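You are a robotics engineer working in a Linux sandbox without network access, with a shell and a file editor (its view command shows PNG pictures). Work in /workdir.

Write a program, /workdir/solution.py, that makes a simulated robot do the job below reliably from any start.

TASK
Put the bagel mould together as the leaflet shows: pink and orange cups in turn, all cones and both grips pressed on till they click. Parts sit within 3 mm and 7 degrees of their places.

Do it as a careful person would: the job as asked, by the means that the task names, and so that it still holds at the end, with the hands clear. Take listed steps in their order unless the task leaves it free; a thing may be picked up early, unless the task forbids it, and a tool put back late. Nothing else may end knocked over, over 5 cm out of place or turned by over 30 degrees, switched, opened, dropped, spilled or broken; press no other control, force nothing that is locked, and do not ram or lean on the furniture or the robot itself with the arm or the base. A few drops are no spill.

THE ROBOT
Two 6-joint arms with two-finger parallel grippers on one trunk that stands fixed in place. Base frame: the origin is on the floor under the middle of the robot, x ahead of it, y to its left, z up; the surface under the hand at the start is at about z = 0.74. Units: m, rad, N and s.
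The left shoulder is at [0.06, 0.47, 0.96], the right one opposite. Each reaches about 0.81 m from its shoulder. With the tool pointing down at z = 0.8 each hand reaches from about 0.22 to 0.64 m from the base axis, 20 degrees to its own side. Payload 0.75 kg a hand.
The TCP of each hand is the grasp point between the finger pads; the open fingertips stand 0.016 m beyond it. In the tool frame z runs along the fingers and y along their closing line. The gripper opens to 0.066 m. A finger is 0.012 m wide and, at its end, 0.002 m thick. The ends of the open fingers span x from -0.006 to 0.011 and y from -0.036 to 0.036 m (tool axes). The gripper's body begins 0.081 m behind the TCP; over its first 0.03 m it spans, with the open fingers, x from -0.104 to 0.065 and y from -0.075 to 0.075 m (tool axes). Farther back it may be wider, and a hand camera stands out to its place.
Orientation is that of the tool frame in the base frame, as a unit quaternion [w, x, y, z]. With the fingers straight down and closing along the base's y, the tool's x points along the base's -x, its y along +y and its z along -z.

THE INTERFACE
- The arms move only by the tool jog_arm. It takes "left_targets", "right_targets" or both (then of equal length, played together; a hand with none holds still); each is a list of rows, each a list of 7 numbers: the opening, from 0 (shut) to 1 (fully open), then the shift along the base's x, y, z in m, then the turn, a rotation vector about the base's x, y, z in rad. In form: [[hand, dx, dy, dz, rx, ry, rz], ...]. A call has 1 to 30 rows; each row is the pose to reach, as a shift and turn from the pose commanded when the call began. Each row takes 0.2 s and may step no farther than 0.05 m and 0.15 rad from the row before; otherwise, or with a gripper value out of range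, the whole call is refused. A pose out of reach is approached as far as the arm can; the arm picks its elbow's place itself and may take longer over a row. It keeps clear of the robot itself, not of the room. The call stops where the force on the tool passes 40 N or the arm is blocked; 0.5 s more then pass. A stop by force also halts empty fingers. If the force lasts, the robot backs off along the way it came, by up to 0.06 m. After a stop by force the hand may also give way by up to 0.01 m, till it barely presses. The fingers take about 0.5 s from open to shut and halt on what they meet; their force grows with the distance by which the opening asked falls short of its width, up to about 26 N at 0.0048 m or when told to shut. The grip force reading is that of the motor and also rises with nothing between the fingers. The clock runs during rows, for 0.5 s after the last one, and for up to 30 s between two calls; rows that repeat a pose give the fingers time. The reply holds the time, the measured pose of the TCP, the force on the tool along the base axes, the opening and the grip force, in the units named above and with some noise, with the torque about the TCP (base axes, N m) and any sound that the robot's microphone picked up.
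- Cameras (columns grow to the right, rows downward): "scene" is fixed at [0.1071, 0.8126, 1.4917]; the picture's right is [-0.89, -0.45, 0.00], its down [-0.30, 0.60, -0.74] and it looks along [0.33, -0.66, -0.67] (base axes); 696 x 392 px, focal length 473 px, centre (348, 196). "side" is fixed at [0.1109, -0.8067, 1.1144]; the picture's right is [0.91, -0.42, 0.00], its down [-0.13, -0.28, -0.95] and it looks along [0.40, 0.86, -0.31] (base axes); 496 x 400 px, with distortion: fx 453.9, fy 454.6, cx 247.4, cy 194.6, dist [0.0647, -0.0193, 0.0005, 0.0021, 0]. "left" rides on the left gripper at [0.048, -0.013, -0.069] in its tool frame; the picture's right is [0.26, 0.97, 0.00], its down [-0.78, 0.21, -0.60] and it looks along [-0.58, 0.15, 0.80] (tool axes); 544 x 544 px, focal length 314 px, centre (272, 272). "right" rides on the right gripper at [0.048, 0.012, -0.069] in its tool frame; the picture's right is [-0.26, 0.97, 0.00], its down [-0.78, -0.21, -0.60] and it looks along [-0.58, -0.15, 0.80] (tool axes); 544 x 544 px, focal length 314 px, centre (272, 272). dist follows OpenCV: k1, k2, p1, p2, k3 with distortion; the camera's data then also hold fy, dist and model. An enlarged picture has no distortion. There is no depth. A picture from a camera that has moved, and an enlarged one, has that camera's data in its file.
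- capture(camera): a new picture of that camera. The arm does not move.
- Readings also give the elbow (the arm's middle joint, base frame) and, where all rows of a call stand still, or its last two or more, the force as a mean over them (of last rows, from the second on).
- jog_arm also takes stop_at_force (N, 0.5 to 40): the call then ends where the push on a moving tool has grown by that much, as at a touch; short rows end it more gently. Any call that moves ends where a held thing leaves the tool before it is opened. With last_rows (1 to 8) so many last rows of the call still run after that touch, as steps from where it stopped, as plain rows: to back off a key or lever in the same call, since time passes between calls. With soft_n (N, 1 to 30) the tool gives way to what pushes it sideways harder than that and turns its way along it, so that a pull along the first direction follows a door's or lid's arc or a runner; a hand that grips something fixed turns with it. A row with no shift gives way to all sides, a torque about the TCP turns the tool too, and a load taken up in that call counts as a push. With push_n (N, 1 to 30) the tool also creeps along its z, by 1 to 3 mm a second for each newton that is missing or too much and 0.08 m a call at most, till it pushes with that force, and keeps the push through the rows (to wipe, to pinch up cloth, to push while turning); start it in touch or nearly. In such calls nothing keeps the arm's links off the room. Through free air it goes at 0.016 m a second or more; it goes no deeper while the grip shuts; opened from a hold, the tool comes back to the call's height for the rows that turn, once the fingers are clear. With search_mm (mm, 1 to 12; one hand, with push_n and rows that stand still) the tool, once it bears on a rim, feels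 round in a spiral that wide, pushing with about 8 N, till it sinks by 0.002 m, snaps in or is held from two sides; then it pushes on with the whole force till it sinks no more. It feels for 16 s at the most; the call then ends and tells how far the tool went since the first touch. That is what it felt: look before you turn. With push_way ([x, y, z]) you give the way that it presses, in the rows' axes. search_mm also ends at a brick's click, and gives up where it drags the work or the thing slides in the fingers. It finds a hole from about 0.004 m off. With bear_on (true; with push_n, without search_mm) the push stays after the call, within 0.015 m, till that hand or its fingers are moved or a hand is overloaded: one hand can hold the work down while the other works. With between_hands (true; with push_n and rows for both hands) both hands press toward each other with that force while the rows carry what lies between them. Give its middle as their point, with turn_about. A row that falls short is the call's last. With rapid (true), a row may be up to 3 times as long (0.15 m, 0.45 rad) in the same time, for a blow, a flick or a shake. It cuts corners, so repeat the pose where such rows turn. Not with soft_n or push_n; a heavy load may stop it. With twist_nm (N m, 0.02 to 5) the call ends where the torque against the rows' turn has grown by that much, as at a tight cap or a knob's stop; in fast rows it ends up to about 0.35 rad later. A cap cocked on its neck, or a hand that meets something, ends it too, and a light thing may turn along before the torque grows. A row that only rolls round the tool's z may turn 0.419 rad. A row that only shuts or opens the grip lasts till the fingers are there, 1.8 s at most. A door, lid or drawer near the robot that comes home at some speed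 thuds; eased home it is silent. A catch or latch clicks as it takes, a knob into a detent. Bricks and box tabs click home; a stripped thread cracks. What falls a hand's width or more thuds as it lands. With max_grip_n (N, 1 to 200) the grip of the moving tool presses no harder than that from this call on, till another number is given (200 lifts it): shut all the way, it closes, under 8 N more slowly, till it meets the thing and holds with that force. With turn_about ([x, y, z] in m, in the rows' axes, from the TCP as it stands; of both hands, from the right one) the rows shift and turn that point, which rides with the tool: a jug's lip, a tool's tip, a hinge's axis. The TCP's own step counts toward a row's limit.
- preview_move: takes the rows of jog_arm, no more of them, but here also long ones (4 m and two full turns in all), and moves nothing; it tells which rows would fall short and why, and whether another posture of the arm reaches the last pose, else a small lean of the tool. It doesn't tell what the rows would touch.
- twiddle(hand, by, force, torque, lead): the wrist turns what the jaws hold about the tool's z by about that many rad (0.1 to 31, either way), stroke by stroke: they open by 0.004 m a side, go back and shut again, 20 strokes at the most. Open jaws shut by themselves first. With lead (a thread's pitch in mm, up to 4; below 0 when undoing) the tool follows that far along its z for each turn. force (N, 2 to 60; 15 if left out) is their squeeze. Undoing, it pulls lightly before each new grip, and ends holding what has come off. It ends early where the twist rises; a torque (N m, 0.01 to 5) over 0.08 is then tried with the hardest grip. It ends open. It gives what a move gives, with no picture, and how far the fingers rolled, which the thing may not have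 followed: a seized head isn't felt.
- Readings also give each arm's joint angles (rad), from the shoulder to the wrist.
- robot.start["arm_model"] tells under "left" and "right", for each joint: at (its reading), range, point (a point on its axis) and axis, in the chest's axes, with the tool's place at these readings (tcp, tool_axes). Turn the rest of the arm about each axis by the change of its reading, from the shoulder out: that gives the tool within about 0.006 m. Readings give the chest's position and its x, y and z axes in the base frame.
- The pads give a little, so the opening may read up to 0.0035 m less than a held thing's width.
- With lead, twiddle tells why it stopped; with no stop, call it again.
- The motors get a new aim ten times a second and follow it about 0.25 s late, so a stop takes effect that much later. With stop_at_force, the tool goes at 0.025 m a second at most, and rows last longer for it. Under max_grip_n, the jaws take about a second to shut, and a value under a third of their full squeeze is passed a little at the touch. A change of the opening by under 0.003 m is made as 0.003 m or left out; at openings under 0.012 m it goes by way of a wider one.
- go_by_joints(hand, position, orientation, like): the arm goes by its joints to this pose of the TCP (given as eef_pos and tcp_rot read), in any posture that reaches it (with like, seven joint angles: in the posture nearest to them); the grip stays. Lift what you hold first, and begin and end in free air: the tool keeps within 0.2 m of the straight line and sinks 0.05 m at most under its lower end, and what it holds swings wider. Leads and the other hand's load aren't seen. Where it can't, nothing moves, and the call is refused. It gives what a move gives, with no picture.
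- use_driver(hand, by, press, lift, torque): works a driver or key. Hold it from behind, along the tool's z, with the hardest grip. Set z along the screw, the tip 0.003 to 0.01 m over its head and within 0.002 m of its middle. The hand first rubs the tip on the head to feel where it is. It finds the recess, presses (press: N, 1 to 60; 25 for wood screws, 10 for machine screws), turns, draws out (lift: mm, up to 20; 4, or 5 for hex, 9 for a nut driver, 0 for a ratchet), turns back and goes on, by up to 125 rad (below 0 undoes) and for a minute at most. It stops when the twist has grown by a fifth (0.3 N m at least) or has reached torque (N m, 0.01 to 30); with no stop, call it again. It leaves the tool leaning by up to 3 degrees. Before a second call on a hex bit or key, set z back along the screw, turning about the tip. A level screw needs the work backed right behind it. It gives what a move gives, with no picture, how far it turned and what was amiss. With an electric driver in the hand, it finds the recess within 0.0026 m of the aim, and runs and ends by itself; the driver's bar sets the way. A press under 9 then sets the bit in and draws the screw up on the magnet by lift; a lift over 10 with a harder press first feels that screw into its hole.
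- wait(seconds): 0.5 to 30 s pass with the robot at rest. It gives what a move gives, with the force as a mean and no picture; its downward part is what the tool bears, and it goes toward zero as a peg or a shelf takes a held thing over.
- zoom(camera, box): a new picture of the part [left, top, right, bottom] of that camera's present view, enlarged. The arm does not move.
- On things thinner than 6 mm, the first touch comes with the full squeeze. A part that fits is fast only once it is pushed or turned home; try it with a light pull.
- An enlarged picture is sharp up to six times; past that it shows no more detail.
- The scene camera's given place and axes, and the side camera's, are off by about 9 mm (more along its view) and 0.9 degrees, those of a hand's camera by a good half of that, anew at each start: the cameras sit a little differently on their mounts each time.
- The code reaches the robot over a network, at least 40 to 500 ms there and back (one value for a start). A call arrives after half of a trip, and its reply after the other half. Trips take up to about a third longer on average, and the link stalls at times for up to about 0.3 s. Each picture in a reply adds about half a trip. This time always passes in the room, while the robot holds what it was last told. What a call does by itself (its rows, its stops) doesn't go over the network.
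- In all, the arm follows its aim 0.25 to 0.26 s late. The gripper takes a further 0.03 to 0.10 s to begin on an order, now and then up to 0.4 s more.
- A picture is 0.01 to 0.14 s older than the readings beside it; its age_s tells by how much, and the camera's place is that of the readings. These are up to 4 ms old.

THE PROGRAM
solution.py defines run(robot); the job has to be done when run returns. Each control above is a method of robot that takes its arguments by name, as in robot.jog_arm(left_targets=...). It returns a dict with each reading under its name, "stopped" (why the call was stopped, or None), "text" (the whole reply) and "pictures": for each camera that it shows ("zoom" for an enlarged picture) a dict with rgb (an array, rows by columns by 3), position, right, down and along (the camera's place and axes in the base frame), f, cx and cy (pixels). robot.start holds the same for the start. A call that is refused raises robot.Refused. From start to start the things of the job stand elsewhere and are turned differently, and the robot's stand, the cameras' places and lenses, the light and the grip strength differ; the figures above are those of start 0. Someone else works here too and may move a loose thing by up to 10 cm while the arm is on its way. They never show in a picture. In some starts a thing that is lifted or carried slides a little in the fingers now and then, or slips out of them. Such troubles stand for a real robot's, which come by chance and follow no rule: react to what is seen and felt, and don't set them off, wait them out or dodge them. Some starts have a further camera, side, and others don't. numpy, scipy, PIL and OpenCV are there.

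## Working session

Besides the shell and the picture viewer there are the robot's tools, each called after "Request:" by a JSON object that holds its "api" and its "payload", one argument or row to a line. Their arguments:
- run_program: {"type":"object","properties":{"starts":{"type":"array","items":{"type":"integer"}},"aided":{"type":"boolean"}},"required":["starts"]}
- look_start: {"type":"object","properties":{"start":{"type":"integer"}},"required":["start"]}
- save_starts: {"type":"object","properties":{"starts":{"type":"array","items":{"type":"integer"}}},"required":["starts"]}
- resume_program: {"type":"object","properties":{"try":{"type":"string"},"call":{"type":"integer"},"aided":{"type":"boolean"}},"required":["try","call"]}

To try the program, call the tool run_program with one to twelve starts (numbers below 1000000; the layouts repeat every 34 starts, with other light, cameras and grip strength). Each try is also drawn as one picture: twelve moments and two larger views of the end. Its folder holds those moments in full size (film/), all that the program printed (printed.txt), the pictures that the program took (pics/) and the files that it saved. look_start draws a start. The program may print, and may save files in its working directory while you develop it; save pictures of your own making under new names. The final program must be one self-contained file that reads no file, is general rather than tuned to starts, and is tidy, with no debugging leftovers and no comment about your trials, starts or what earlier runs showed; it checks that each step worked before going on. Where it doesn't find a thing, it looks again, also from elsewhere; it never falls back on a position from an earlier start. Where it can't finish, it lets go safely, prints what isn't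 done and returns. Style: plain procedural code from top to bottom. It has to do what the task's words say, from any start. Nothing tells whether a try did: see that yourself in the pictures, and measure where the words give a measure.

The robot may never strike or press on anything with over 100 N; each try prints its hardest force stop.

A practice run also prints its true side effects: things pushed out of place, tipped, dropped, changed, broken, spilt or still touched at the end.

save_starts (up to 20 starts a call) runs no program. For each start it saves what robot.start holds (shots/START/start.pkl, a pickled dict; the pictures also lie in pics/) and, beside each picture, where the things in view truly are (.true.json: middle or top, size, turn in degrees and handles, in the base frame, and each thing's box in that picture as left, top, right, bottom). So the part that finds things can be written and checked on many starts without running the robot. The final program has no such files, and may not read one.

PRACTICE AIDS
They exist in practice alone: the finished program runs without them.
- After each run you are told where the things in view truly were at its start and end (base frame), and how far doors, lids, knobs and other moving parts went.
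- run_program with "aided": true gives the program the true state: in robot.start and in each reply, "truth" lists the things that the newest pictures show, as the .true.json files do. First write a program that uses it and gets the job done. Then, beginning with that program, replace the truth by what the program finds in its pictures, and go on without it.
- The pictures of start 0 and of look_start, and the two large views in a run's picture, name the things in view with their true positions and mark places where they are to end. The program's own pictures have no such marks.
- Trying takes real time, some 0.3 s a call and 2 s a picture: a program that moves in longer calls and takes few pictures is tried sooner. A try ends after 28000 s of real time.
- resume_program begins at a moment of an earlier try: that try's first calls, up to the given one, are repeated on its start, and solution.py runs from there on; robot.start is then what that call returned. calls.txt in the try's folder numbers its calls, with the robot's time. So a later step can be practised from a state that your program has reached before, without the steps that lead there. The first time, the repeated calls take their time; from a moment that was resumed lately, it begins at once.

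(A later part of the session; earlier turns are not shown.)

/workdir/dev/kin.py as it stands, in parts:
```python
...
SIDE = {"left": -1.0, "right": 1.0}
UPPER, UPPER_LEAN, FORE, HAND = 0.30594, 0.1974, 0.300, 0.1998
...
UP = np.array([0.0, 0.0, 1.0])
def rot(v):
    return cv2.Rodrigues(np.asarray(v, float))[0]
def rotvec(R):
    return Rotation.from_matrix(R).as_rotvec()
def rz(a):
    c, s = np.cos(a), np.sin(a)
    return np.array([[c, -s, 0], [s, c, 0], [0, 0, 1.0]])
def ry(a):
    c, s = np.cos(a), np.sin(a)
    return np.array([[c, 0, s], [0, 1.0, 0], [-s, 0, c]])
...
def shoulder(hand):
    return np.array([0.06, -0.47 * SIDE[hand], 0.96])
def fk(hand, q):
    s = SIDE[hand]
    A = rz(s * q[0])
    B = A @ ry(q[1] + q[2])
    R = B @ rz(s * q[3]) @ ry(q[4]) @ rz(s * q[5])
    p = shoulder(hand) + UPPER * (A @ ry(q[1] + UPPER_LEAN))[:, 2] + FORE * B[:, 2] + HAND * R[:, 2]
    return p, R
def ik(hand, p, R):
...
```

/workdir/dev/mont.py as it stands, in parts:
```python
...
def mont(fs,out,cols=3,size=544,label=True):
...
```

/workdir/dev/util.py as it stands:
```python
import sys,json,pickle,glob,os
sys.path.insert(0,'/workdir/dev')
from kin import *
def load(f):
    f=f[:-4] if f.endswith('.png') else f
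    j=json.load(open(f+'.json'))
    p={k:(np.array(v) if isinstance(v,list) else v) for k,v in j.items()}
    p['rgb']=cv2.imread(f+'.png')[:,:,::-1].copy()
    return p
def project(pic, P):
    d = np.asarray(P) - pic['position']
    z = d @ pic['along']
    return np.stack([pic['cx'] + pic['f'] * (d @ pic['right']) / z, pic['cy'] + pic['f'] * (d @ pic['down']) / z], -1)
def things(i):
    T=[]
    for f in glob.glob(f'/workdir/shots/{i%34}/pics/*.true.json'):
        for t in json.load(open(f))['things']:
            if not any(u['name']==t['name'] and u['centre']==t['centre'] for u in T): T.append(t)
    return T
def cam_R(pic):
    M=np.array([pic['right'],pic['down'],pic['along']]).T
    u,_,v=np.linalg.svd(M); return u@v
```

View /workdir/v/b.jpg

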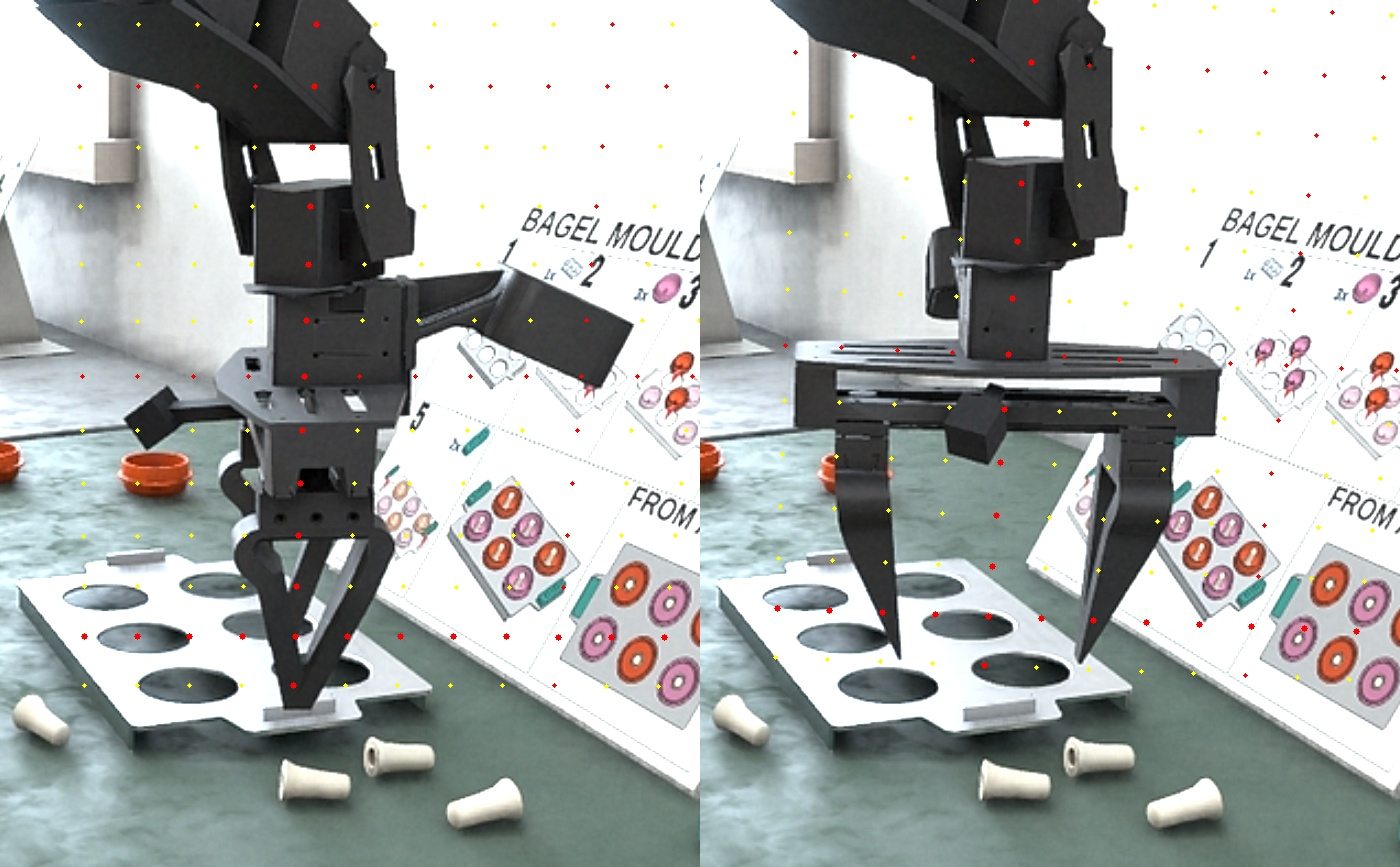

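View /workdir/v/a.jpg

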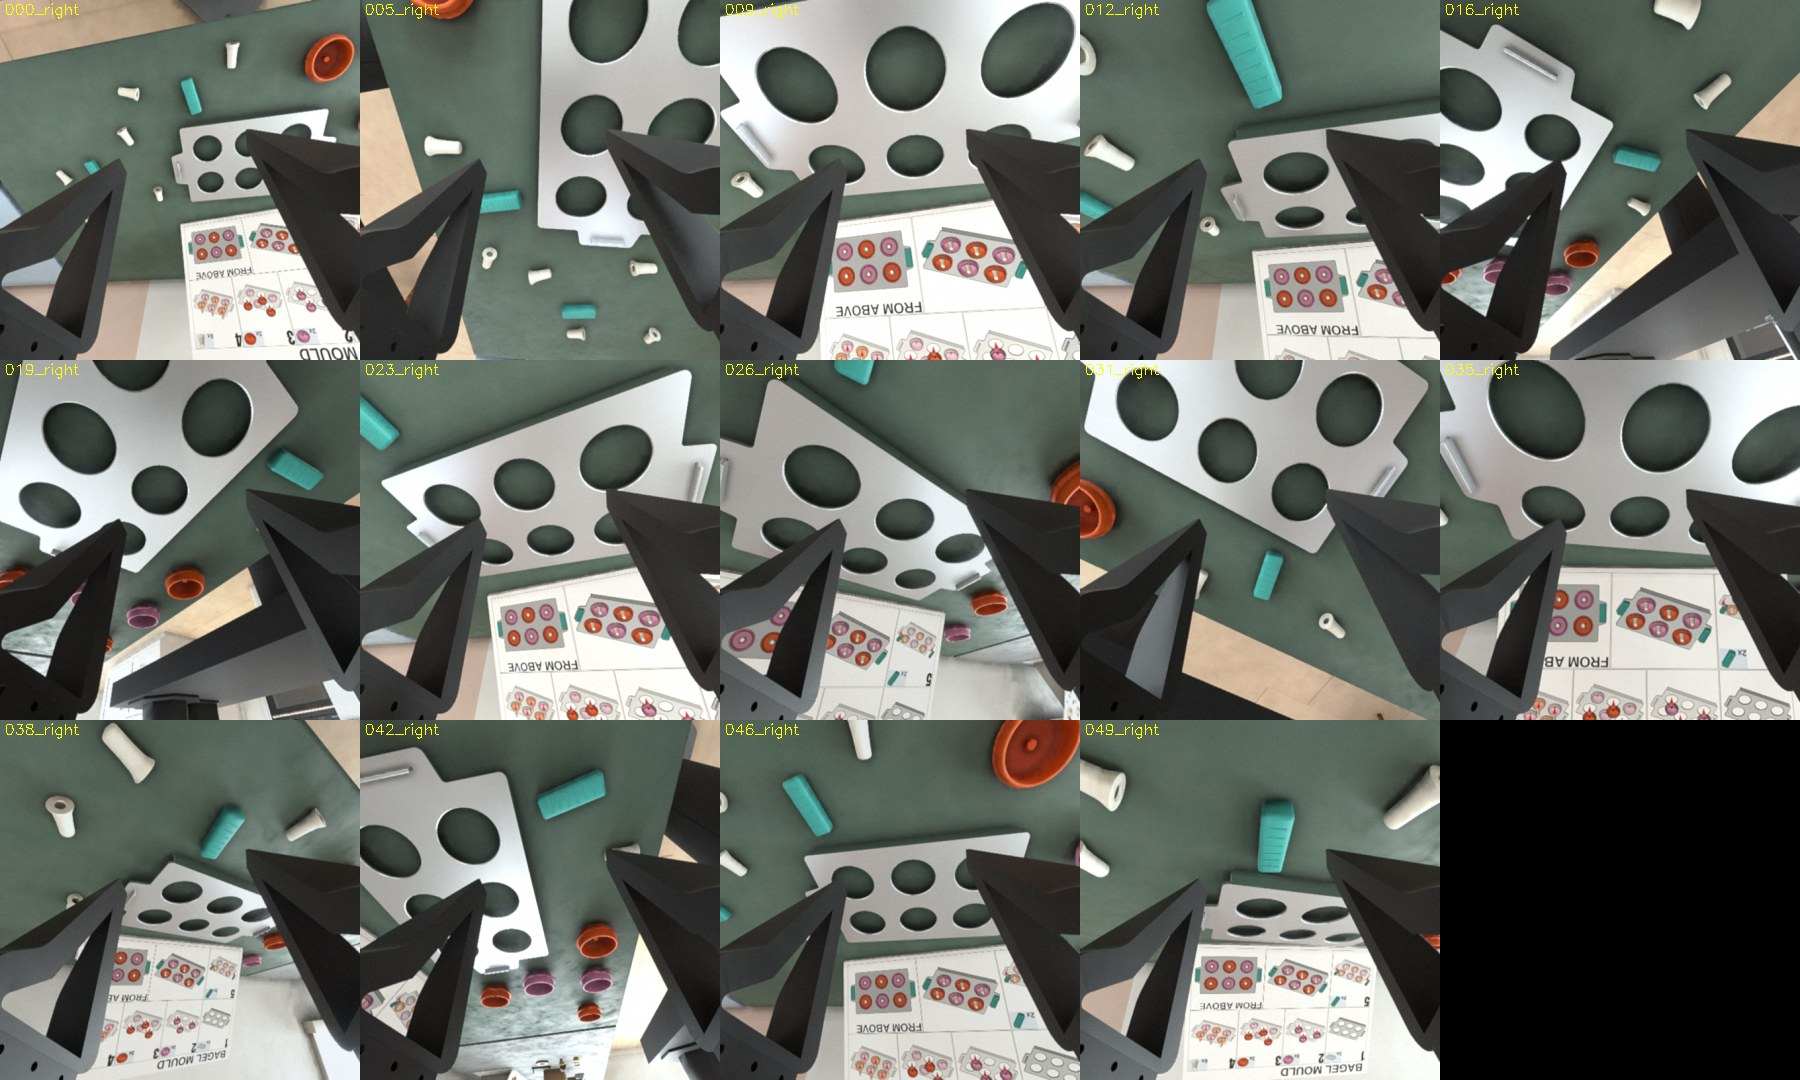

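```bash
cd /workdir; timeout 100 python3 - <<'E'
import sys; sys.path.insert(0,'dev')
from util import *
ims=[]
for f,st in (('runs/003_start0/pics/000_left',0),('runs/005_start6/pics/005_right',6),('runs/005_start6/pics/009_right',6),('runs/003_start0/pics/006_zoom',0)):
    pic=load(f); t=things(st)[0]
    g=np.stack(np.meshgrid(np.arange(-.2,.2,.0005),np.arange(-.13,.13,.0005)),-1)
    P=np.dstack([g,np.zeros(g.shape[:2])])@rz(np.radians(t['yaw'])).T+[*t['centre'][:2],.758]
    uv=project(pic,P).astype(np.float32)
    im=cv2.remap(pic['rgb'][:,:,::-1],uv[...,0],uv[...,1],cv2.INTER_LINEAR)
    im[::40,::4]=(0,0,255); im[::4,::40]=(0,0,255)
    ims.append(im)
cv2.imwrite('v/a.jpg',np.vstack([np.hstack(ims[:2]),np.hstack(ims[2:])]))
E
```

```text
(no output)
```

View /workdir/v/a.jpg

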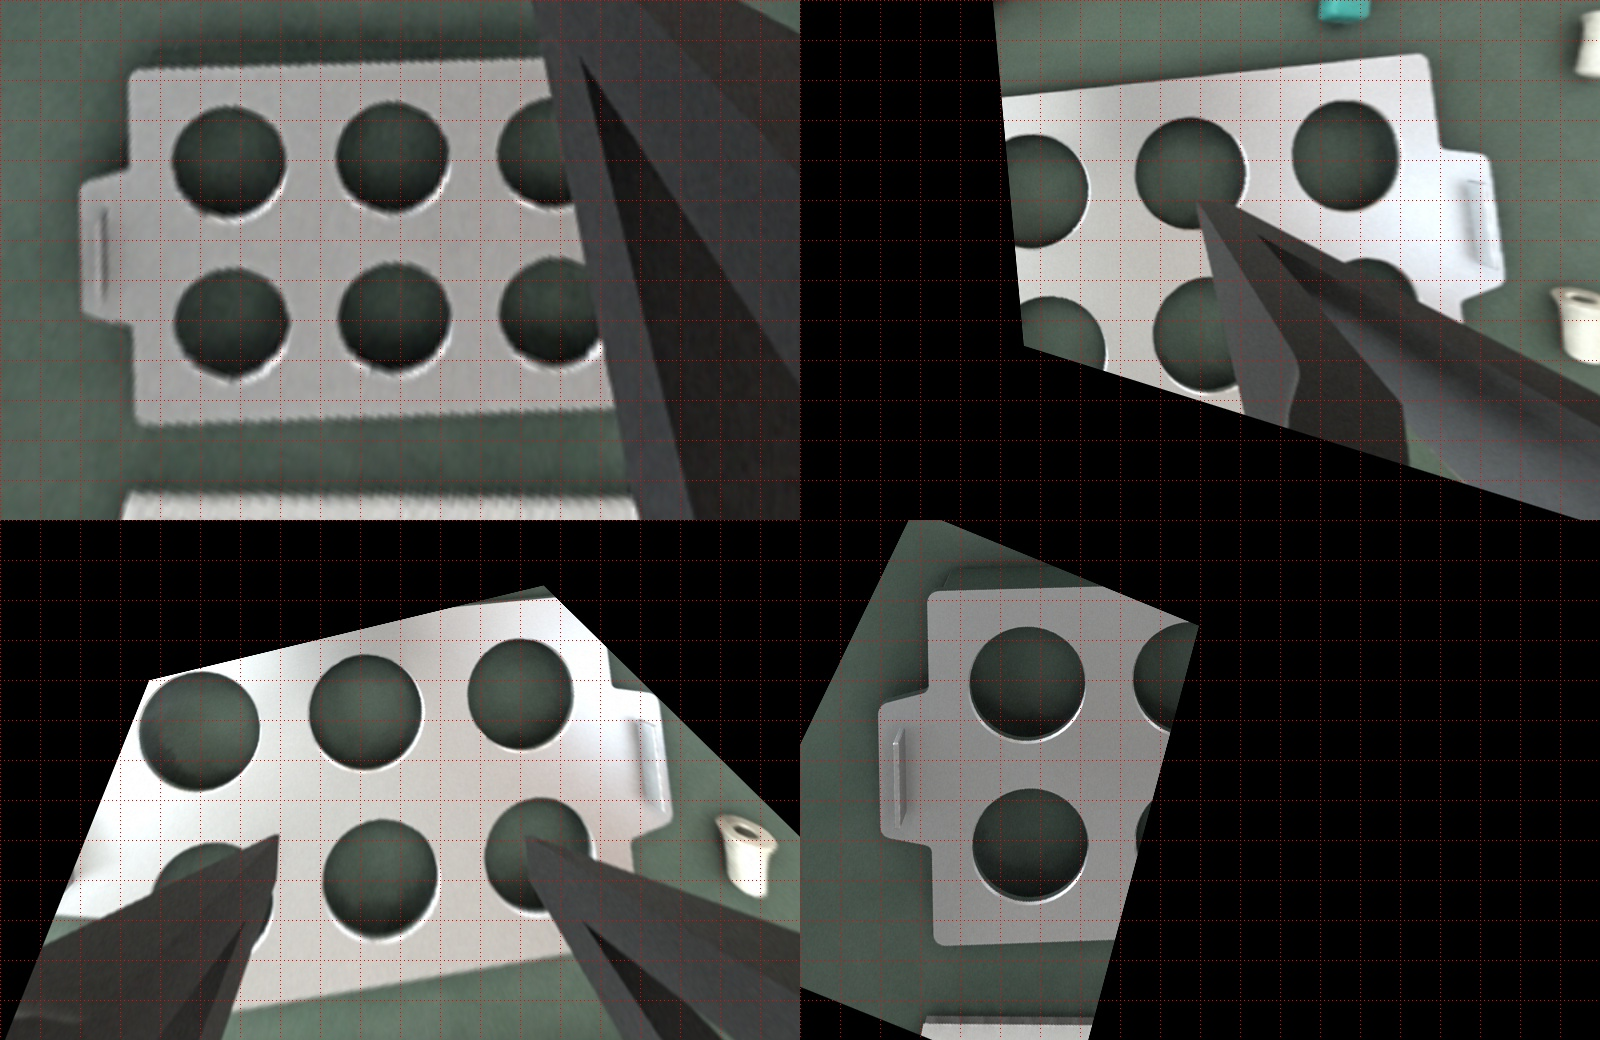

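```bash
cd /workdir; cat > dev/ffit.py <<'E'
from util import *
from scipy.optimize import least_squares
from scipy import ndimage as ndi
MOUNT_T={'left':np.array([0.0477,-0.013,-0.070]),'right':np.array([0.0477,0.013,-0.070])}
def _m(s):
    M=np.array([[-.256*s,-.7757,-.5769],[.9667,-.2051*s,-.1532*s],[0,-.5969,.8023]]); u,_,v=np.linalg.svd(M); return u@v
MOUNT_R={'left':_m(-1),'right':_m(1)}
def proj(pic,P): return np.stack([pic['cx']+pic['f']*P[...,0]/P[...,2],pic['cy']+pic['f']*P[...,1]/P[...,2]],-1)-0.5
G0=dict(px=.083,py=.083,r=.029,L=.135,W=.092,T=.16)
def outline(g):
    P=[];N=[]
    a=np.linspace(0,2*np.pi,40,endpoint=False); c=np.stack([np.cos(a),np.sin(a),0*a],1)
    for i in (-1,0,1):
        for j in (-.5,.5):
            P.append(c*g['r']+[i*g['px'],j*g['py'],0]); N.append(-c)
    for s in (1,-1):
        x=np.linspace(-.125,.125,50); P.append(np.stack([x,0*x+s*g['W'],0*x],1)); N.append(np.tile([0,s,0],(50,1)))
        y=np.r_[np.linspace(.047,.083,8),-np.linspace(.047,.083,8)]; P.append(np.stack([0*y+s*g['L'],y,0*y],1)); N.append(np.tile([s,0,0],(16,1)))
        y=np.linspace(-.025,.025,12); P.append(np.stack([0*y+s*g['T'],y,0*y],1)); N.append(np.tile([s,0,0],(12,1)))
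    return np.vstack(P),np.vstack(N).astype(float)
def finger_mask(pic,h,gap=0.066):
    m=np.zeros(pic['rgb'].shape[:2],np.uint8)
    for s in (1,-1):
        y=gap/2
        P=np.array([[.006,y,.016],[-.006,y,.016],[.006,y+.002,.016],[-.006,y+.002,.016],[.028,y+.004,-.036],[.028,y+.024,-.036],[-.035,y+.004,-.04],[-.035,y+.024,-.04],[-.02,y+.004,-.08],[-.02,y+.024,-.08]])*[1,s,1]
        uv=proj(pic,(P-MOUNT_T[h])@MOUNT_R[h])
        cv2.fillConvexPoly(m,cv2.convexHull(uv.astype(np.int32)),1)
    return cv2.dilate(m,np.ones((31,31)))>0
def find_edges(F,uv,n,reach):
    s=np.arange(-reach,reach+.01,.5)
    q=uv[:,None]+n[:,None]*s[None,:,None]
    v=ndi.map_coordinates(F,[q[...,1],q[...,0]],order=1,mode='nearest')
    d=-ndi.gaussian_filter1d(v,1.5,axis=1,order=1,mode='nearest')
    k=np.clip(d.argmax(1),1,len(s)-2); i=np.arange(len(uv))
    a,b,c=d[i,k-1],d[i,k],d[i,k+1]
    off=s[k]+.5*np.clip((a-c)/(2*(a-2*b+c)-1e-9),-1,1)
    return uv+n*off[:,None],b
def fit(pic,h,R,t,g,reaches=(25,15,8,5,3,3)):
    F=pic['rgb'].astype(np.float32); F=cv2.GaussianBlur(np.sqrt(F[...,0]+F[...,2]+10),(0,0),.7)
    M=finger_mask(pic,h); P,N=outline(g); H,W=M.shape
    for reach in reaches:
        C=P@R.T+t; uv=proj(pic,C); T=np.cross(N,UP)
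        tn=proj(pic,C+1e-4*T@R.T)-uv; n=np.stack([tn[:,1],-tn[:,0]],1); n/=np.linalg.norm(n,axis=1)[:,None]
        n*=np.sign(np.sum(n*(proj(pic,C+1e-4*N@R.T)-uv),1))[:,None]
        ok=(C[:,2]>.02)&(uv[:,0]>3)&(uv[:,0]<W-4)&(uv[:,1]>3)&(uv[:,1]<H-4)
        ok[ok]&=~M[uv[ok,1].astype(int),uv[ok,0].astype(int)]
        e,st=find_edges(F,uv[ok],n[ok],reach); good=st>.15
        idx=np.where(ok)[0][good]; e=e[good]; nn=n[idx]
        def res(x): return np.sum((proj(pic,P[idx]@(rot(x[:3])@R).T+t+x[3:])-e)*nn,1)
        s=least_squares(res,np.zeros(6),loss='cauchy',f_scale=max(.4,reach/6),x_scale=[1,1,1,.1,.1,.1])
        R=rot(s.x[:3])@R; t=t+s.x[3:]
    return R,t,idx,e,nn,s.fun,ok.sum()
def coarse(pic,h,R,t,g):
    F=pic['rgb'].astype(np.float32); F=np.clip((F[...,0]+F[...,2]-200)/60,-1,1); F[finger_mask(pic,h)]=0
    gr=np.stack(np.meshgrid(np.arange(-.23,.23,.002),np.arange(-.16,.16,.002)),-1); best=None
    x,y=gr[20:-20,20:-20,0],gr[20:-20,20:-20,1]
    T=((abs(x)<g['L'])&(abs(y)<g['W']))|((abs(x)<g['T'])&(abs(y)<.035))
    for i in (-1,0,1):
        for j in (-.5,.5): T&=np.hypot(x-i*g['px'],y-j*g['py'])>g['r']
    T=(T*2.-1).astype(np.float32); T[(abs(y)>.11)]=0
    for a in np.radians(np.arange(-10,11,2)):
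        C=np.dstack([gr,0*gr[...,0]])@(R@rz(a)).T+t; C[...,2]=np.maximum(C[...,2],1e-3); uv=proj(pic,C).astype(np.float32)
        im=cv2.remap(F,uv[...,0],uv[...,1],cv2.INTER_LINEAR)
        _,v,_,loc=cv2.minMaxLoc(cv2.matchTemplate(im,T,cv2.TM_CCORR))
        if best is None or v>best[0]: best=(v,R@rz(a),t+R@rz(a)@[(loc[0]-20)*.002,(loc[1]-20)*.002,0])
    return best[1:]
if __name__=='__main__':
    from mont import mont
    g=dict(G0); D=[]
    for st in (6,12,24):
        tr=things(st)[0]; Rw=rz(np.radians(tr['yaw'])); tw=np.array([*tr['centre'][:2],.758])
        for f in sorted(glob.glob(f'runs/005_start{st}/pics/*_right.png')):
            pic=load(f); Rc=cam_R(pic); R=Rc.T@Rw; t=Rc.T@(tw-pic['position'])
            D.append(dict(st=st,f=f,pic=pic,Rw=Rw,tw=tw,pose=coarse(pic,'right',R,t,g)))
    for it in range(3):
        for d in D:
            R,t,d['idx'],d['e'],d['n'],d['res'],d['nok']=fit(d['pic'],'right',*d['pose'],g,(25,15,8,5,3,3) if it==0 else (5,3,3)); d['pose']=(R,t)
        U=[d for d in D if (abs(d['res'])<1).sum()>.7*d['nok'] and d['nok']>100]
        keys=['px','py','r','L','T']
        def res(x):
            gg=dict(g); gg.update(zip(keys,x[:5])); P,_=outline(gg)
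            return np.concatenate([np.sum((proj(d['pic'],P[d['idx']]@(rot(x[5+6*i:8+6*i])@d['pose'][0]).T+d['pose'][1]+x[8+6*i:11+6*i])-d['e'])*d['n'],1) for i,d in enumerate(U[:14])])
        s=least_squares(res,np.r_[[g[k] for k in keys],np.zeros(6*len(U[:14]))],loss='cauchy',f_scale=.5,x_scale='jac',max_nfev=10)
        g.update(zip(keys,s.x[:5])); print(len(U),len(D),g)
    ims=[]
    for d in D:
        R,t=d['pose']; Rc=d['Rw']@R.T; pc=d['tw']-Rc@t
        Rt=Rc@MOUNT_R['right'].T; pt=pc-Rt@MOUNT_T['right']
        Rn=cam_R(d['pic'])@MOUNT_R['right'].T; pn=d['pic']['position']-Rn@MOUNT_T['right']
        d.update(true=(pt,Rt),read=(pn,Rn),q=[q for q in ik('right',pn,Rn) if q[4]>0][0],good=(abs(d['res'])<1).sum()/d['nok'])
        print(d['st'],d['q'].round(2),d['nok'],round(d['good'],2),'dp',((pt-pn)*1000).round(1),'dR',np.degrees(rotvec(Rt@Rn.T)).round(1),'tool',np.degrees(rotvec(Rn.T@Rt)).round(1))
        im=d['pic']['rgb'][:,:,::-1].copy()
        for u in proj(d['pic'],outline(g)[0]@R.T+t): cv2.circle(im,tuple(np.round(u).astype(int)),1,(0,0,255),-1)
        im[finger_mask(d['pic'],'right')]//=2
        ims.append(im); del d['pic']
    mont(ims[:8],'v/a.jpg',4,450)
    pickle.dump(D,open('dev/cal.pkl','wb'))
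E
time timeout 500 python3 dev/ffit.py
```

```text
33 35 {'px': np.float64(0.08363784213471243), 'py': np.float64(0.08352334593350963), 'r': np.float64(0.029153682686745133), 'L': np.float64(0.13446571928171674), 'W': 0.092, 'T': np.float64(0.1602083399138811)}
34 35 {'px': np.float64(0.08359560960941473), 'py': np.float64(0.0834889529243118), 'r': np.float64(0.02914831810747169), 'L': np.float64(0.1340979843900107), 'W': 0.092, 'T': np.float64(0.16006394625638953)}
34 35 {'px': np.float64(0.08359910131583534), 'py': np.float64(0.08349208761413457), 'r': np.float64(0.029149299311775203), 'L': np.float64(0.13409758131219016), 'W': 0.092, 'T': np.float64(0.16006915698956556)}
6 [0.88 0.14 1.39 0.   1.62 0.88] 186 0.84 dp [-2.  -8.2 10.1] dR [-1.9  2.9  6. ] tool [ 1.9  2.9 -6. ]
6 [0.84 0.7  1.14 0.12 1.22 2.2 ] 178 0.98 dp [ 2.1 -4.  10.8] dR [-1.1  1.8  6.1] tool [ 2.8 -0.8 -5.8]
6 [ 0.86  0.75  1.13 -0.2   1.1   0.91] 235 0.89 dp [ -4.3 -11.6   5.9] dR [-3.4  2.8  5.1] tool [ 2.   3.  -5.7]
6 [ 0.89  0.44  1.84 -0.35  0.73  1.16] 138 0.79 dp [ -5.1 -11.    8.7] dR [-3.9  2.6  4.3] tool [ 2.6  2.5 -5.3]
6 [ 0.56  0.43  1.54  0.06  1.24 -1.74] 119 0.99 dp [  6.3 -10.6  10.7] dR [-0.9  2.3  5.7] tool [-2.7 -0.5 -5.5]
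6 [ 0.68  0.78  0.96  0.12  1.41 -1.74] 257 1.0 dp [  8.2 -12.4   9.4] dR [-1.2  1.9  6.2] tool [-2.9 -0.6 -5.8]
6 [ 0.98  0.83  0.94 -0.24  1.31  1.21] 272 0.78 dp [ -4.8 -11.2   7.2] dR [-3.2  2.7  5.2] tool [ 2.3  2.  -6. ]
6 [0.82 0.45 1.71 0.01 0.7  0.02] 269 0.79 dp [ -2.2 -16.2   5.6] dR [-3.3  1.5  5.4] tool [-0.4  3.5 -5.5]
6 [ 0.79  0.4   1.66 -0.09  0.71 -2.95] 246 0.99 dp [ 6.8 -6.1  7.8] dR [-3.6  1.2  5. ] tool [-0.2 -3.1 -5.5]
6 [ 0.83  0.66  1.35 -0.22  0.88  0.65] 198 0.92 dp [ -4.  -13.8   5. ] dR [-3.9  2.4  4.9] tool [ 1.3  3.4 -5.6]
6 [ 0.7  -0.07  2.42  0.07  0.35 -0.08] 309 0.73 dp [ -4.  -14.6   2.5] dR [-3.4  1.2  5.1] tool [-0.6  3.3 -5.3]
6 [ 0.72  0.37  1.68  0.11  1.01 -0.9 ] 227 0.94 dp [  3.4 -15.   10. ] dR [-1.9  2.   5.8] tool [-2.7  2.  -5.5]
6 [ 1.02  0.53  1.31 -0.14  1.24  1.04] 263 0.77 dp [ -3.1 -11.1   8.3] dR [-3.3  2.6  5.3] tool [ 2.4  2.5 -5.7]
6 [ 1.    0.25  2.28 -0.92  0.32  1.41] 254 0.64 dp [  3.6 -18.2   3.7] dR [-5.1 -1.2  3.3] tool [ 3.1  1.1 -5.3]
12 [ 1.07  0.36  1.14 -0.    1.65  1.07] 133 1.0 dp [  4.2 -10.7   5.1] dR [1.9 5.2 2.2] tool [-1.9  5.1 -2.3]
12 [ 1.09  0.68  1.33 -0.32  1.01  1.26] 153 0.81 dp [  2.9 -10.7  -0.3] dR [ 0.2  4.1 -0.1] tool [-0.1  4.1  0.1]
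12 [ 0.81  0.68  1.18  0.04  1.33 -1.49] 107 0.9 dp [-1.8  0.8  2. ] dR [1.4 2.6 1. ] tool [-1.  -2.7 -1.1]
12 [ 1.03  0.73  1.14 -0.12  0.99  0.28] 273 0.87 dp [ 6.4 -6.1  0.2] dR [0.2 3.7 0.6] tool [-2.9  2.4  0.1]
12 [ 1.01  0.73  1.14 -0.2   0.91 -2.7 ] 201 0.98 dp [-1.4 -6.6 -3. ] dR [0.5 2.3 0.4] tool [ 1.9 -1.4  0.3]Traceback (most recent call last):
  File "/workdir/dev/ffit.py", line 90, in <module>
    d.update(true=(pt,Rt),read=(pn,Rn),q=[q for q in ik('right',pn,Rn) if q[4]>0][0],good=(abs(d['res'])<1).sum()/d['nok'])
                                         ~~~~~~~~~~~~~~~~~~~~~~~~~~~~~~~~~~~~~~~~^^^
IndexError: list index out of range

real	0m9.295s
user	0m11.415s
sys	0m0.202s
```

View /workdir/v/a.jpg

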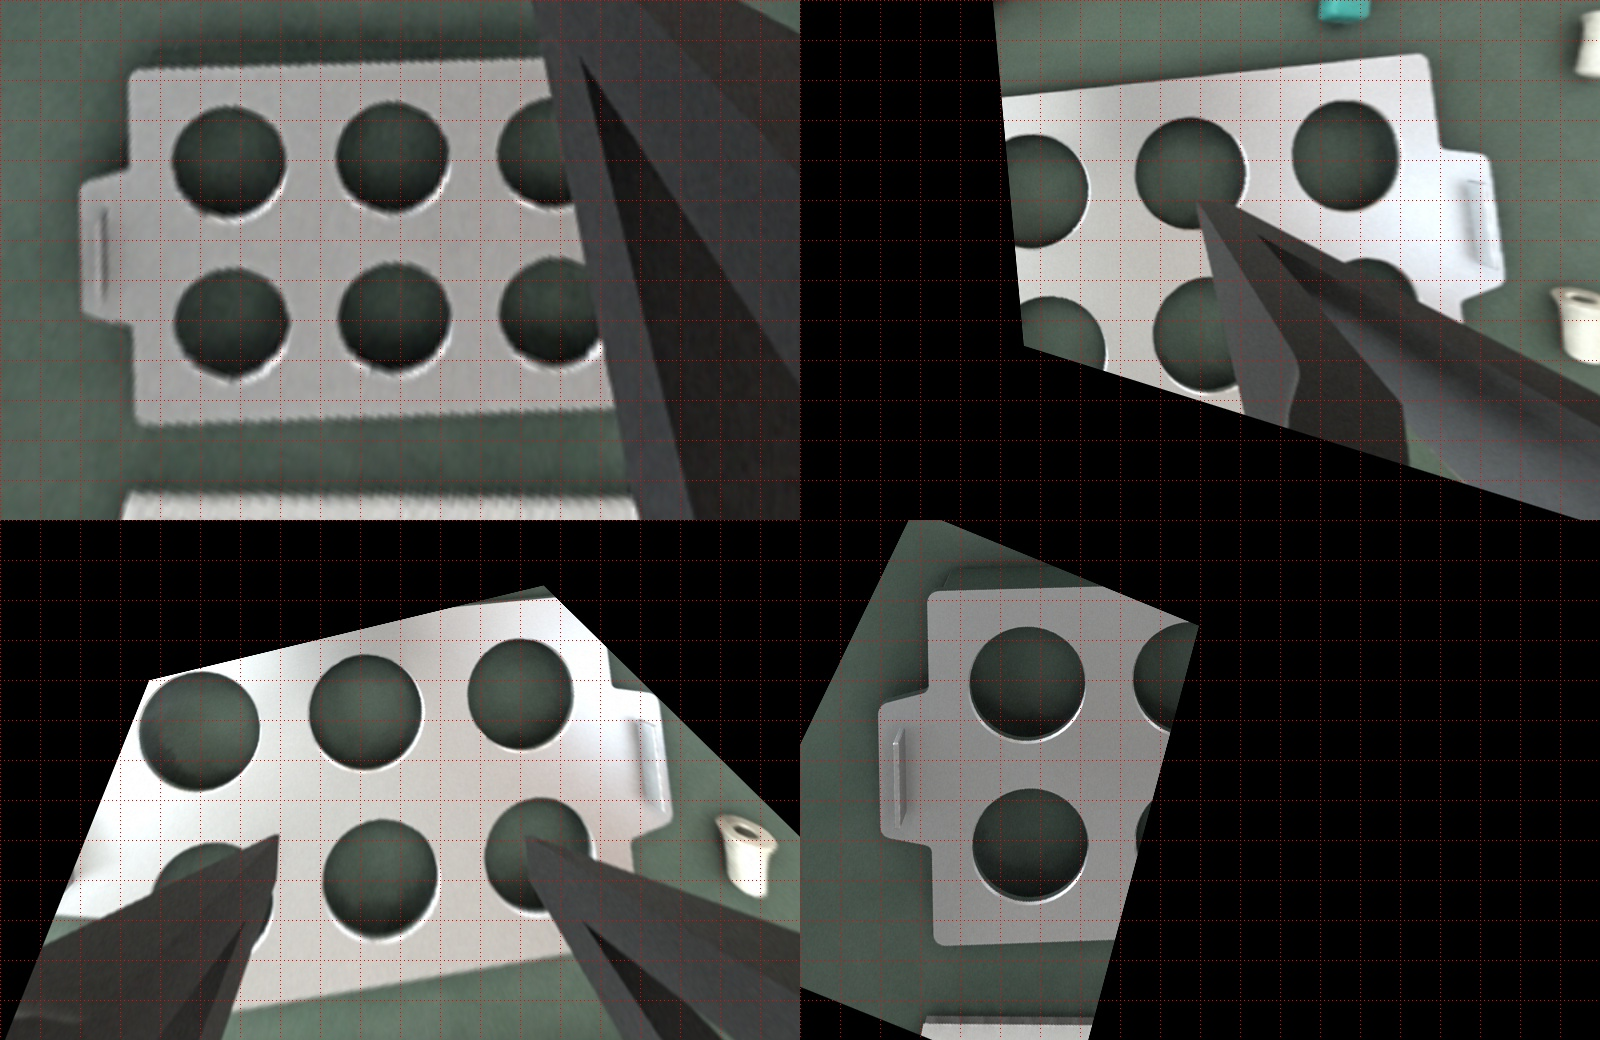

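```bash
cd /workdir; sed -i 's/^LOW = .*/LOW = np.array([-3.06, -1.815, 0.19, -3.06, -1.832, -3.06])/; s/^HIGH = .*/HIGH = np.array([3.06, 1.221, 3.106, 3.06, 2.199, 3.06])/' dev/kin.py
sed -i "s/q=\[q for q in ik('right',pn,Rn) if q\[4\]>0\]\[0\]/q=([q for q in ik('right',pn,Rn) if q[4]>0]+[np.zeros(6)])[0]/" dev/ffit.py; timeout 200 python3 dev/ffit.py | tail -17
cat > dev/efit.py <<'E'
from ffit import *
D=pickle.load(open('dev/cal.pkl','rb'))
def chain(h,q):
    s=SIDE[h]; A=rz(s*q[0]); B=A@ry(q[1]+q[2]); C=B@rz(s*q[3]); R=C@ry(q[4])@rz(s*q[5])
    S=shoulder(h); E=S+UPPER*(A@ry(q[1]+UPPER_LEAN))[:,2]; W=E+FORE*B[:,2]
    return [S,S,E,W,W,W],[s*UP,A[:,1],A[:,1],s*B[:,2],C[:,1],s*R[:,2]],R
def torques(h,q):
    P,A,R=chain(h,q); S,_,E,W=P[:4]
    ms=[(.8,S+.7*(E-S),1),(.32,E+.35*(W-E),2),(.41,E+.85*(W-E),3),(.115,W+.045*R[:,2],4),(.6,W+R@[-.025,0,.11],5)]
    return np.array([sum(np.cross(c-P[j],[0,0,-9.81*m])@A[j] for m,c,k in ms if k>=j) for j in range(6)])
for mode in ('off','off+sag','off+sag+tool'):
  for st in (6,12,24):
    U=[d for d in D if d['st']==st and d['good']>.6 and d['q'].any()]
    def res(x,raw=False):
        out=[]
        for d in U:
            q=d['q']+x[:6]+(x[12:18]*torques('right',d['q']) if 'sag' in mode else 0)
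            p,R=fk('right',q); p=p+R@x[6:9]; R=R@rot(x[9:12]); p=p+x[18:21]*('tool' in mode)
            out.append(np.r_[(p-d['true'][0])*1000,np.degrees(rotvec(R@d['true'][1].T))])
        out=np.array(out)
        if raw: return out
        return np.r_[(out*[1,1,1,3,3,3]).ravel(),x[:6]/.05,x[6:9]/.005,x[9:12]/.01,x[12:18]/.02,x[18:21]/.005]
    s=least_squares(res,np.zeros(21)); x=s.x
    print(mode,st,'rms',res(x,True).std(0).round(2),'off',np.degrees(x[:6]).round(1),'t',(x[6:9]*1000).round(1),'r',np.degrees(x[9:12]).round(1),'sag',np.degrees(x[12:18]).round(2),(x[18:]*1000).round(1))
    if mode=='off+sag':
        for d,r in zip(U,res(x,True)): print('    ',d['q'].round(2),r.round(1))
E
timeout 200 python3 dev/efit.py
```

```text
12 [ 1.01  0.73  1.14 -0.2   0.91 -2.7 ] 201 0.98 dp [-1.4 -6.6 -3. ] dR [0.5 2.3 0.4] tool [ 1.9 -1.4  0.3]
12 [0. 0. 0. 0. 0. 0.] 202 0.99 dp [ 5.4 -8.5 -1.8] dR [0.6 4.4 1.8] tool [-2.3  4.  -1.2]
12 [ 1.05  0.2   2.06 -0.29  0.5   0.55] 268 0.81 dp [ 8.5 -8.3  0. ] dR [-0.4  2.8 -0.7] tool [-1.1  2.3  1.3]
12 [ 0.95  0.67  1.17  0.1   1.22 -0.66] 199 0.89 dp [2.  0.2 2.7] dR [0.7 3.1 1. ] tool [-3.2 -0.7 -0.6]
12 [ 1.22  0.53  1.81 -0.69  0.6   1.33] 213 0.72 dp [  9.6 -12.6  -0.7] dR [-1.   2.6 -1.4] tool [0.5 2.8 1.2]
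24 [0.89 0.21 1.3  0.   1.64 0.89] 186 0.98 dp [11.8 -0.2 -3.6] dR [-3.1 -1.3  2.5] tool [ 3.1 -1.3 -2.5]
24 [0.88 0.93 0.72 0.11 1.41 2.27] 179 0.98 dp [ 2.7 -7.1 -6.4] dR [-2.4 -1.8  2.9] tool [-1.  -2.7 -3.1]
24 [ 0.9   0.96  0.73 -0.19  1.29  0.9 ] 204 0.93 dp [10.6 -0.3 -2.7] dR [-3.3 -1.3  2.7] tool [ 2.6 -1.1 -3.4]
24 [ 0.94  0.56  1.62 -0.32  0.85  1.17] 152 0.84 dp [10.4  0.7 -0.6] dR [-3.  -1.4  4. ] tool [ 1.8 -1.6 -4.6]
24 [ 0.63  0.55  1.32  0.06  1.34 -1.67] 120 0.91 dp [-1.3  4.8 -3.8] dR [-3.6 -1.1  3.6] tool [-1.8  3.6 -3.3]
24 [ 0.87  0.55  1.47 -0.04  0.81  0.09] 272 0.89 dp [ 8.5  6.  -3.6] dR [-3.4 -1.3  3.8] tool [ 2.   1.5 -4.6]
24 [ 0.86  0.53  1.51 -0.13  0.71 -2.86] 199 0.96 dp [ 0.7  1.2 -6.3] dR [-4.  -0.9  3.6] tool [-2.  -1.7 -4.8]
24 [ 0.87  0.81  1.06 -0.22  1.03  0.66] 177 0.94 dp [10.1  2.8 -1.7] dR [-3.5 -1.2  3.2] tool [ 2.5 -0.2 -4.2]
24 [ 0.81  0.05  2.27 -0.06  0.39  0.13] 300 0.96 dp [ 7.6  7.  -2.2] dR [-3.3 -1.1  4.3] tool [ 1.1  1.5 -5.3]
24 [ 0.78  0.5   1.46  0.11  1.09 -0.83] 213 0.81 dp [ 3.8  7.3 -3.4] dR [-3.8 -0.8  3.7] tool [ 0.3  3.8 -3.7]
24 [ 1.05  0.71  1.   -0.13  1.37  1.05] 277 0.94 dp [10.3 -2.2 -2.9] dR [-2.6 -1.9  3. ] tool [ 2.2 -1.9 -3.3]
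24 [ 1.05  0.36  2.11 -0.8   0.39  1.32] 258 0.71 dp [10.4  6.6  0.2] dR [-3.  -1.9  4.1] tool [ 1.3 -0.5 -5.2]
off 6 rms [0.93 1.35 1.29 0.23 0.24 0.13] off [-1.1  1.1 -1.5  0.6  3.3 -6.8] t [  6.5  -1.1 -11.5] r [-0.1  0.5 -0.3] sag [0. 0. 0. 0. 0. 0.] [0. 0. 0.]
off 12 rms [1.42 1.31 1.45 0.16 0.31 0.08] off [-1.6 -0.4  0.2  3.8  1.1 -3.3] t [-3.8 -3.4  0.7] r [-0.3  0.8 -0.1] sag [0. 0. 0. 0. 0. 0.] [0. 0. 0.]
off 24 rms [1.18 1.48 1.05 0.29 0.37 0.13] off [ 0.7  1.4 -1.9 -3.   1.7 -1.9] t [-6.2 -0.9  1.6] r [-0.1  0.3 -0.1] sag [0. 0. 0. 0. 0. 0.] [0. 0. 0.]
off+sag 6 rms [0.9  1.09 1.05 0.29 0.24 0.13] off [-1.1  1.8 -1.1  0.6  3.4 -6.7] t [  6.5  -1.1 -11.9] r [-0.1  0.4 -0.3] sag [-0.   -0.08 -0.16 -0.1  -0.02  0.04] [0. 0. 0.]
     [0.88 0.14 1.39 0.   1.62 0.88] [-1.7  0.2  2.   0.3  0.1 -0.1]
     [0.84 0.7  1.14 0.12 1.22 2.2 ] [-1.3 -0.8 -0.8  0.3 -0.3 -0.1]
     [ 0.86  0.75  1.13 -0.2   1.1   0.91] [-0.5 -1.5  0.7  0.1 -0.3 -0.1]
     [ 0.89  0.44  1.84 -0.35  0.73  1.16] [ 0.7 -0.2 -2.6 -0.2 -0.3  0.1]
     [ 0.56  0.43  1.54  0.06  1.24 -1.74] [ 0.7 -0.7 -0.8  0.2  0.4  0.2]
     [ 0.68  0.78  0.96  0.12  1.41 -1.74] [ 0.  -1.6 -0.1  0.4 -0.1 -0. ]
     [ 0.98  0.83  0.94 -0.24  1.31  1.21] [ 0.4  0.4  0.4 -0.1  0.2 -0.4]
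     [0.82 0.45 1.71 0.01 0.7  0.02] [ 0.8  0.3 -0.4  0.1 -0.1 -0. ]
     [ 0.79  0.4   1.66 -0.09  0.71 -2.95] [-2.1 -0.3 -0.3  0.1 -0.6 -0.1]
     [ 0.83  0.66  1.35 -0.22  0.88  0.65] [-0.1 -1.4  0.2  0.  -0.3 -0.1]
     [ 0.7  -0.07  2.42  0.07  0.35 -0.08] [-0.7  1.   0.8 -0.5  0.1  0. ]
     [ 0.72  0.37  1.68  0.11  1.01 -0.9 ] [ 0.5  0.5 -1.2  0.3  0.1  0.1]
     [ 1.02  0.53  1.31 -0.14  1.24  1.04] [ 0.1  0.9  0.5  0.3  0.  -0.1]
     [ 1.    0.25  2.28 -0.92  0.32  1.41] [-1.   2.5  0.5 -0.6  0.  -0.2]
off+sag 12 rms [1.5  1.22 1.2  0.11 0.3  0.09] off [-1.6 -1.4  0.8  3.7  1.1 -3.3] t [-3.9 -3.3  1.7] r [-0.3  0.8 -0.1] sag [-0.    0.12 -0.17  0.5   0.18 -0.  ] [0. 0. 0.]
     [ 1.07  0.36  1.14 -0.    1.65  1.07] [-3.5  3.2 -2.8 -0.2 -0.7 -0. ]
     [ 1.09  0.68  1.33 -0.32  1.01  1.26] [ 1.4 -0.8 -0.5 -0.   0.1 -0. ]
     [ 0.81  0.68  1.18  0.04  1.33 -1.49] [ 0.1  0.5  0.7 -0.1  0.2 -0. ]
     [ 1.03  0.73  1.14 -0.12  0.99  0.28] [ 0.7 -0.   0.3 -0.2 -0.  -0. ]
     [ 1.01  0.73  1.14 -0.2   0.91 -2.7 ] [-0.5 -0.6  0.3 -0.1 -0.4 -0.2]
     [ 1.05  0.2   2.06 -0.29  0.5   0.55] [-0.8 -0.1  1.5 -0.1 -0.2 -0.2]
     [ 0.95  0.67  1.17  0.1   1.22 -0.66] [ 1.3 -0.3  0.4  0.1  0.1  0.1]
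     [ 1.22  0.53  1.81 -0.69  0.6   1.33] [ 0.6 -0.6  0.7 -0.3  0.2 -0.1]
off+sag 24 rms [1.   1.06 1.07 0.32 0.37 0.12] off [ 0.7  1.8 -0.9 -3.   1.9 -1.9] t [-5.9 -0.8  1.5] r [-0.2  0.3 -0.1] sag [ 0.   -0.04 -0.39 -0.72  0.19  0.02] [0. 0. 0.]
     [0.89 0.21 1.3  0.   1.64 0.89] [ 0.3 -1.   2.2  0.3  0.1 -0.1]
     [0.88 0.93 0.72 0.11 1.41 2.27] [-0.7 -0.9 -0.8 -0.  -0.   0.1]
     [ 0.9   0.96  0.73 -0.19  1.29  0.9 ] [-1.9 -1.4  1.   0.1 -0.2 -0.1]
     [ 0.94  0.56  1.62 -0.32  0.85  1.17] [ 1.   0.9 -0.9 -0.2  0.1 -0.2]
     [ 0.63  0.55  1.32  0.06  1.34 -1.67] [ 1.4 -1.4 -0.8  0.5  0.5 -0. ]
     [ 0.87  0.55  1.47 -0.04  0.81  0.09] [-0.9  0.2  0.3  0.1 -0.1  0. ]
     [ 0.86  0.53  1.51 -0.13  0.71 -2.86] [-1.9 -1.3 -1.4  0.7 -1.1 -0.1]
     [ 0.87  0.81  1.06 -0.22  1.03  0.66] [-0.8 -0.9  0.2  0.1 -0.2 -0.1]
     [ 0.81  0.05  2.27 -0.06  0.39  0.13] [ 0.4  0.8  0.2 -0.1  0.3  0.1]
     [ 0.78  0.5   1.46  0.11  1.09 -0.83] [ 0.1 -1.  -1.4  0.7 -0.2  0.2]
     [ 1.05  0.71  1.   -0.13  1.37  1.05] [-0.   1.6  1.  -0.1  0.1 -0.2]
     [ 1.05  0.36  2.11 -0.8   0.39  1.32] [ 0.3  1.1 -1.  -0.2 -0.2 -0. ]
off+sag+tool 6 rms [0.68 0.61 0.81 0.16 0.19 0.12] off [-0.4  0.6 -0.1  0.6  2.8 -6. ] t [ 6.7 -0.5 -8.5] r [-0.   0.3 -0.2] sag [ 0.   -0.03 -0.    0.44  0.08  0.03] [ 8.4 -1.   3.9]
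off+sag+tool 12 rms [1.28 0.98 1.01 0.14 0.29 0.1 ] off [-0.8 -1.3  0.7  3.7  1.5 -2.6] t [-3.7 -2.6 -0.4] r [-0.2  0.9 -0.1] sag [ 0.    0.13 -0.33  0.02  0.04  0.01] [ 5.5 -5.4 -3. ]
off+sag+tool 24 rms [0.76 0.84 0.71 0.29 0.32 0.12] off [ 0.7  1.  -0.2 -3.   1.3 -1.8] t [-5.8 -1.3  4.9] r [-0.2  0.1 -0.1] sag [ 0.   -0.02 -0.13  0.22  0.15  0.01] [2.9 4.  4.7]
```

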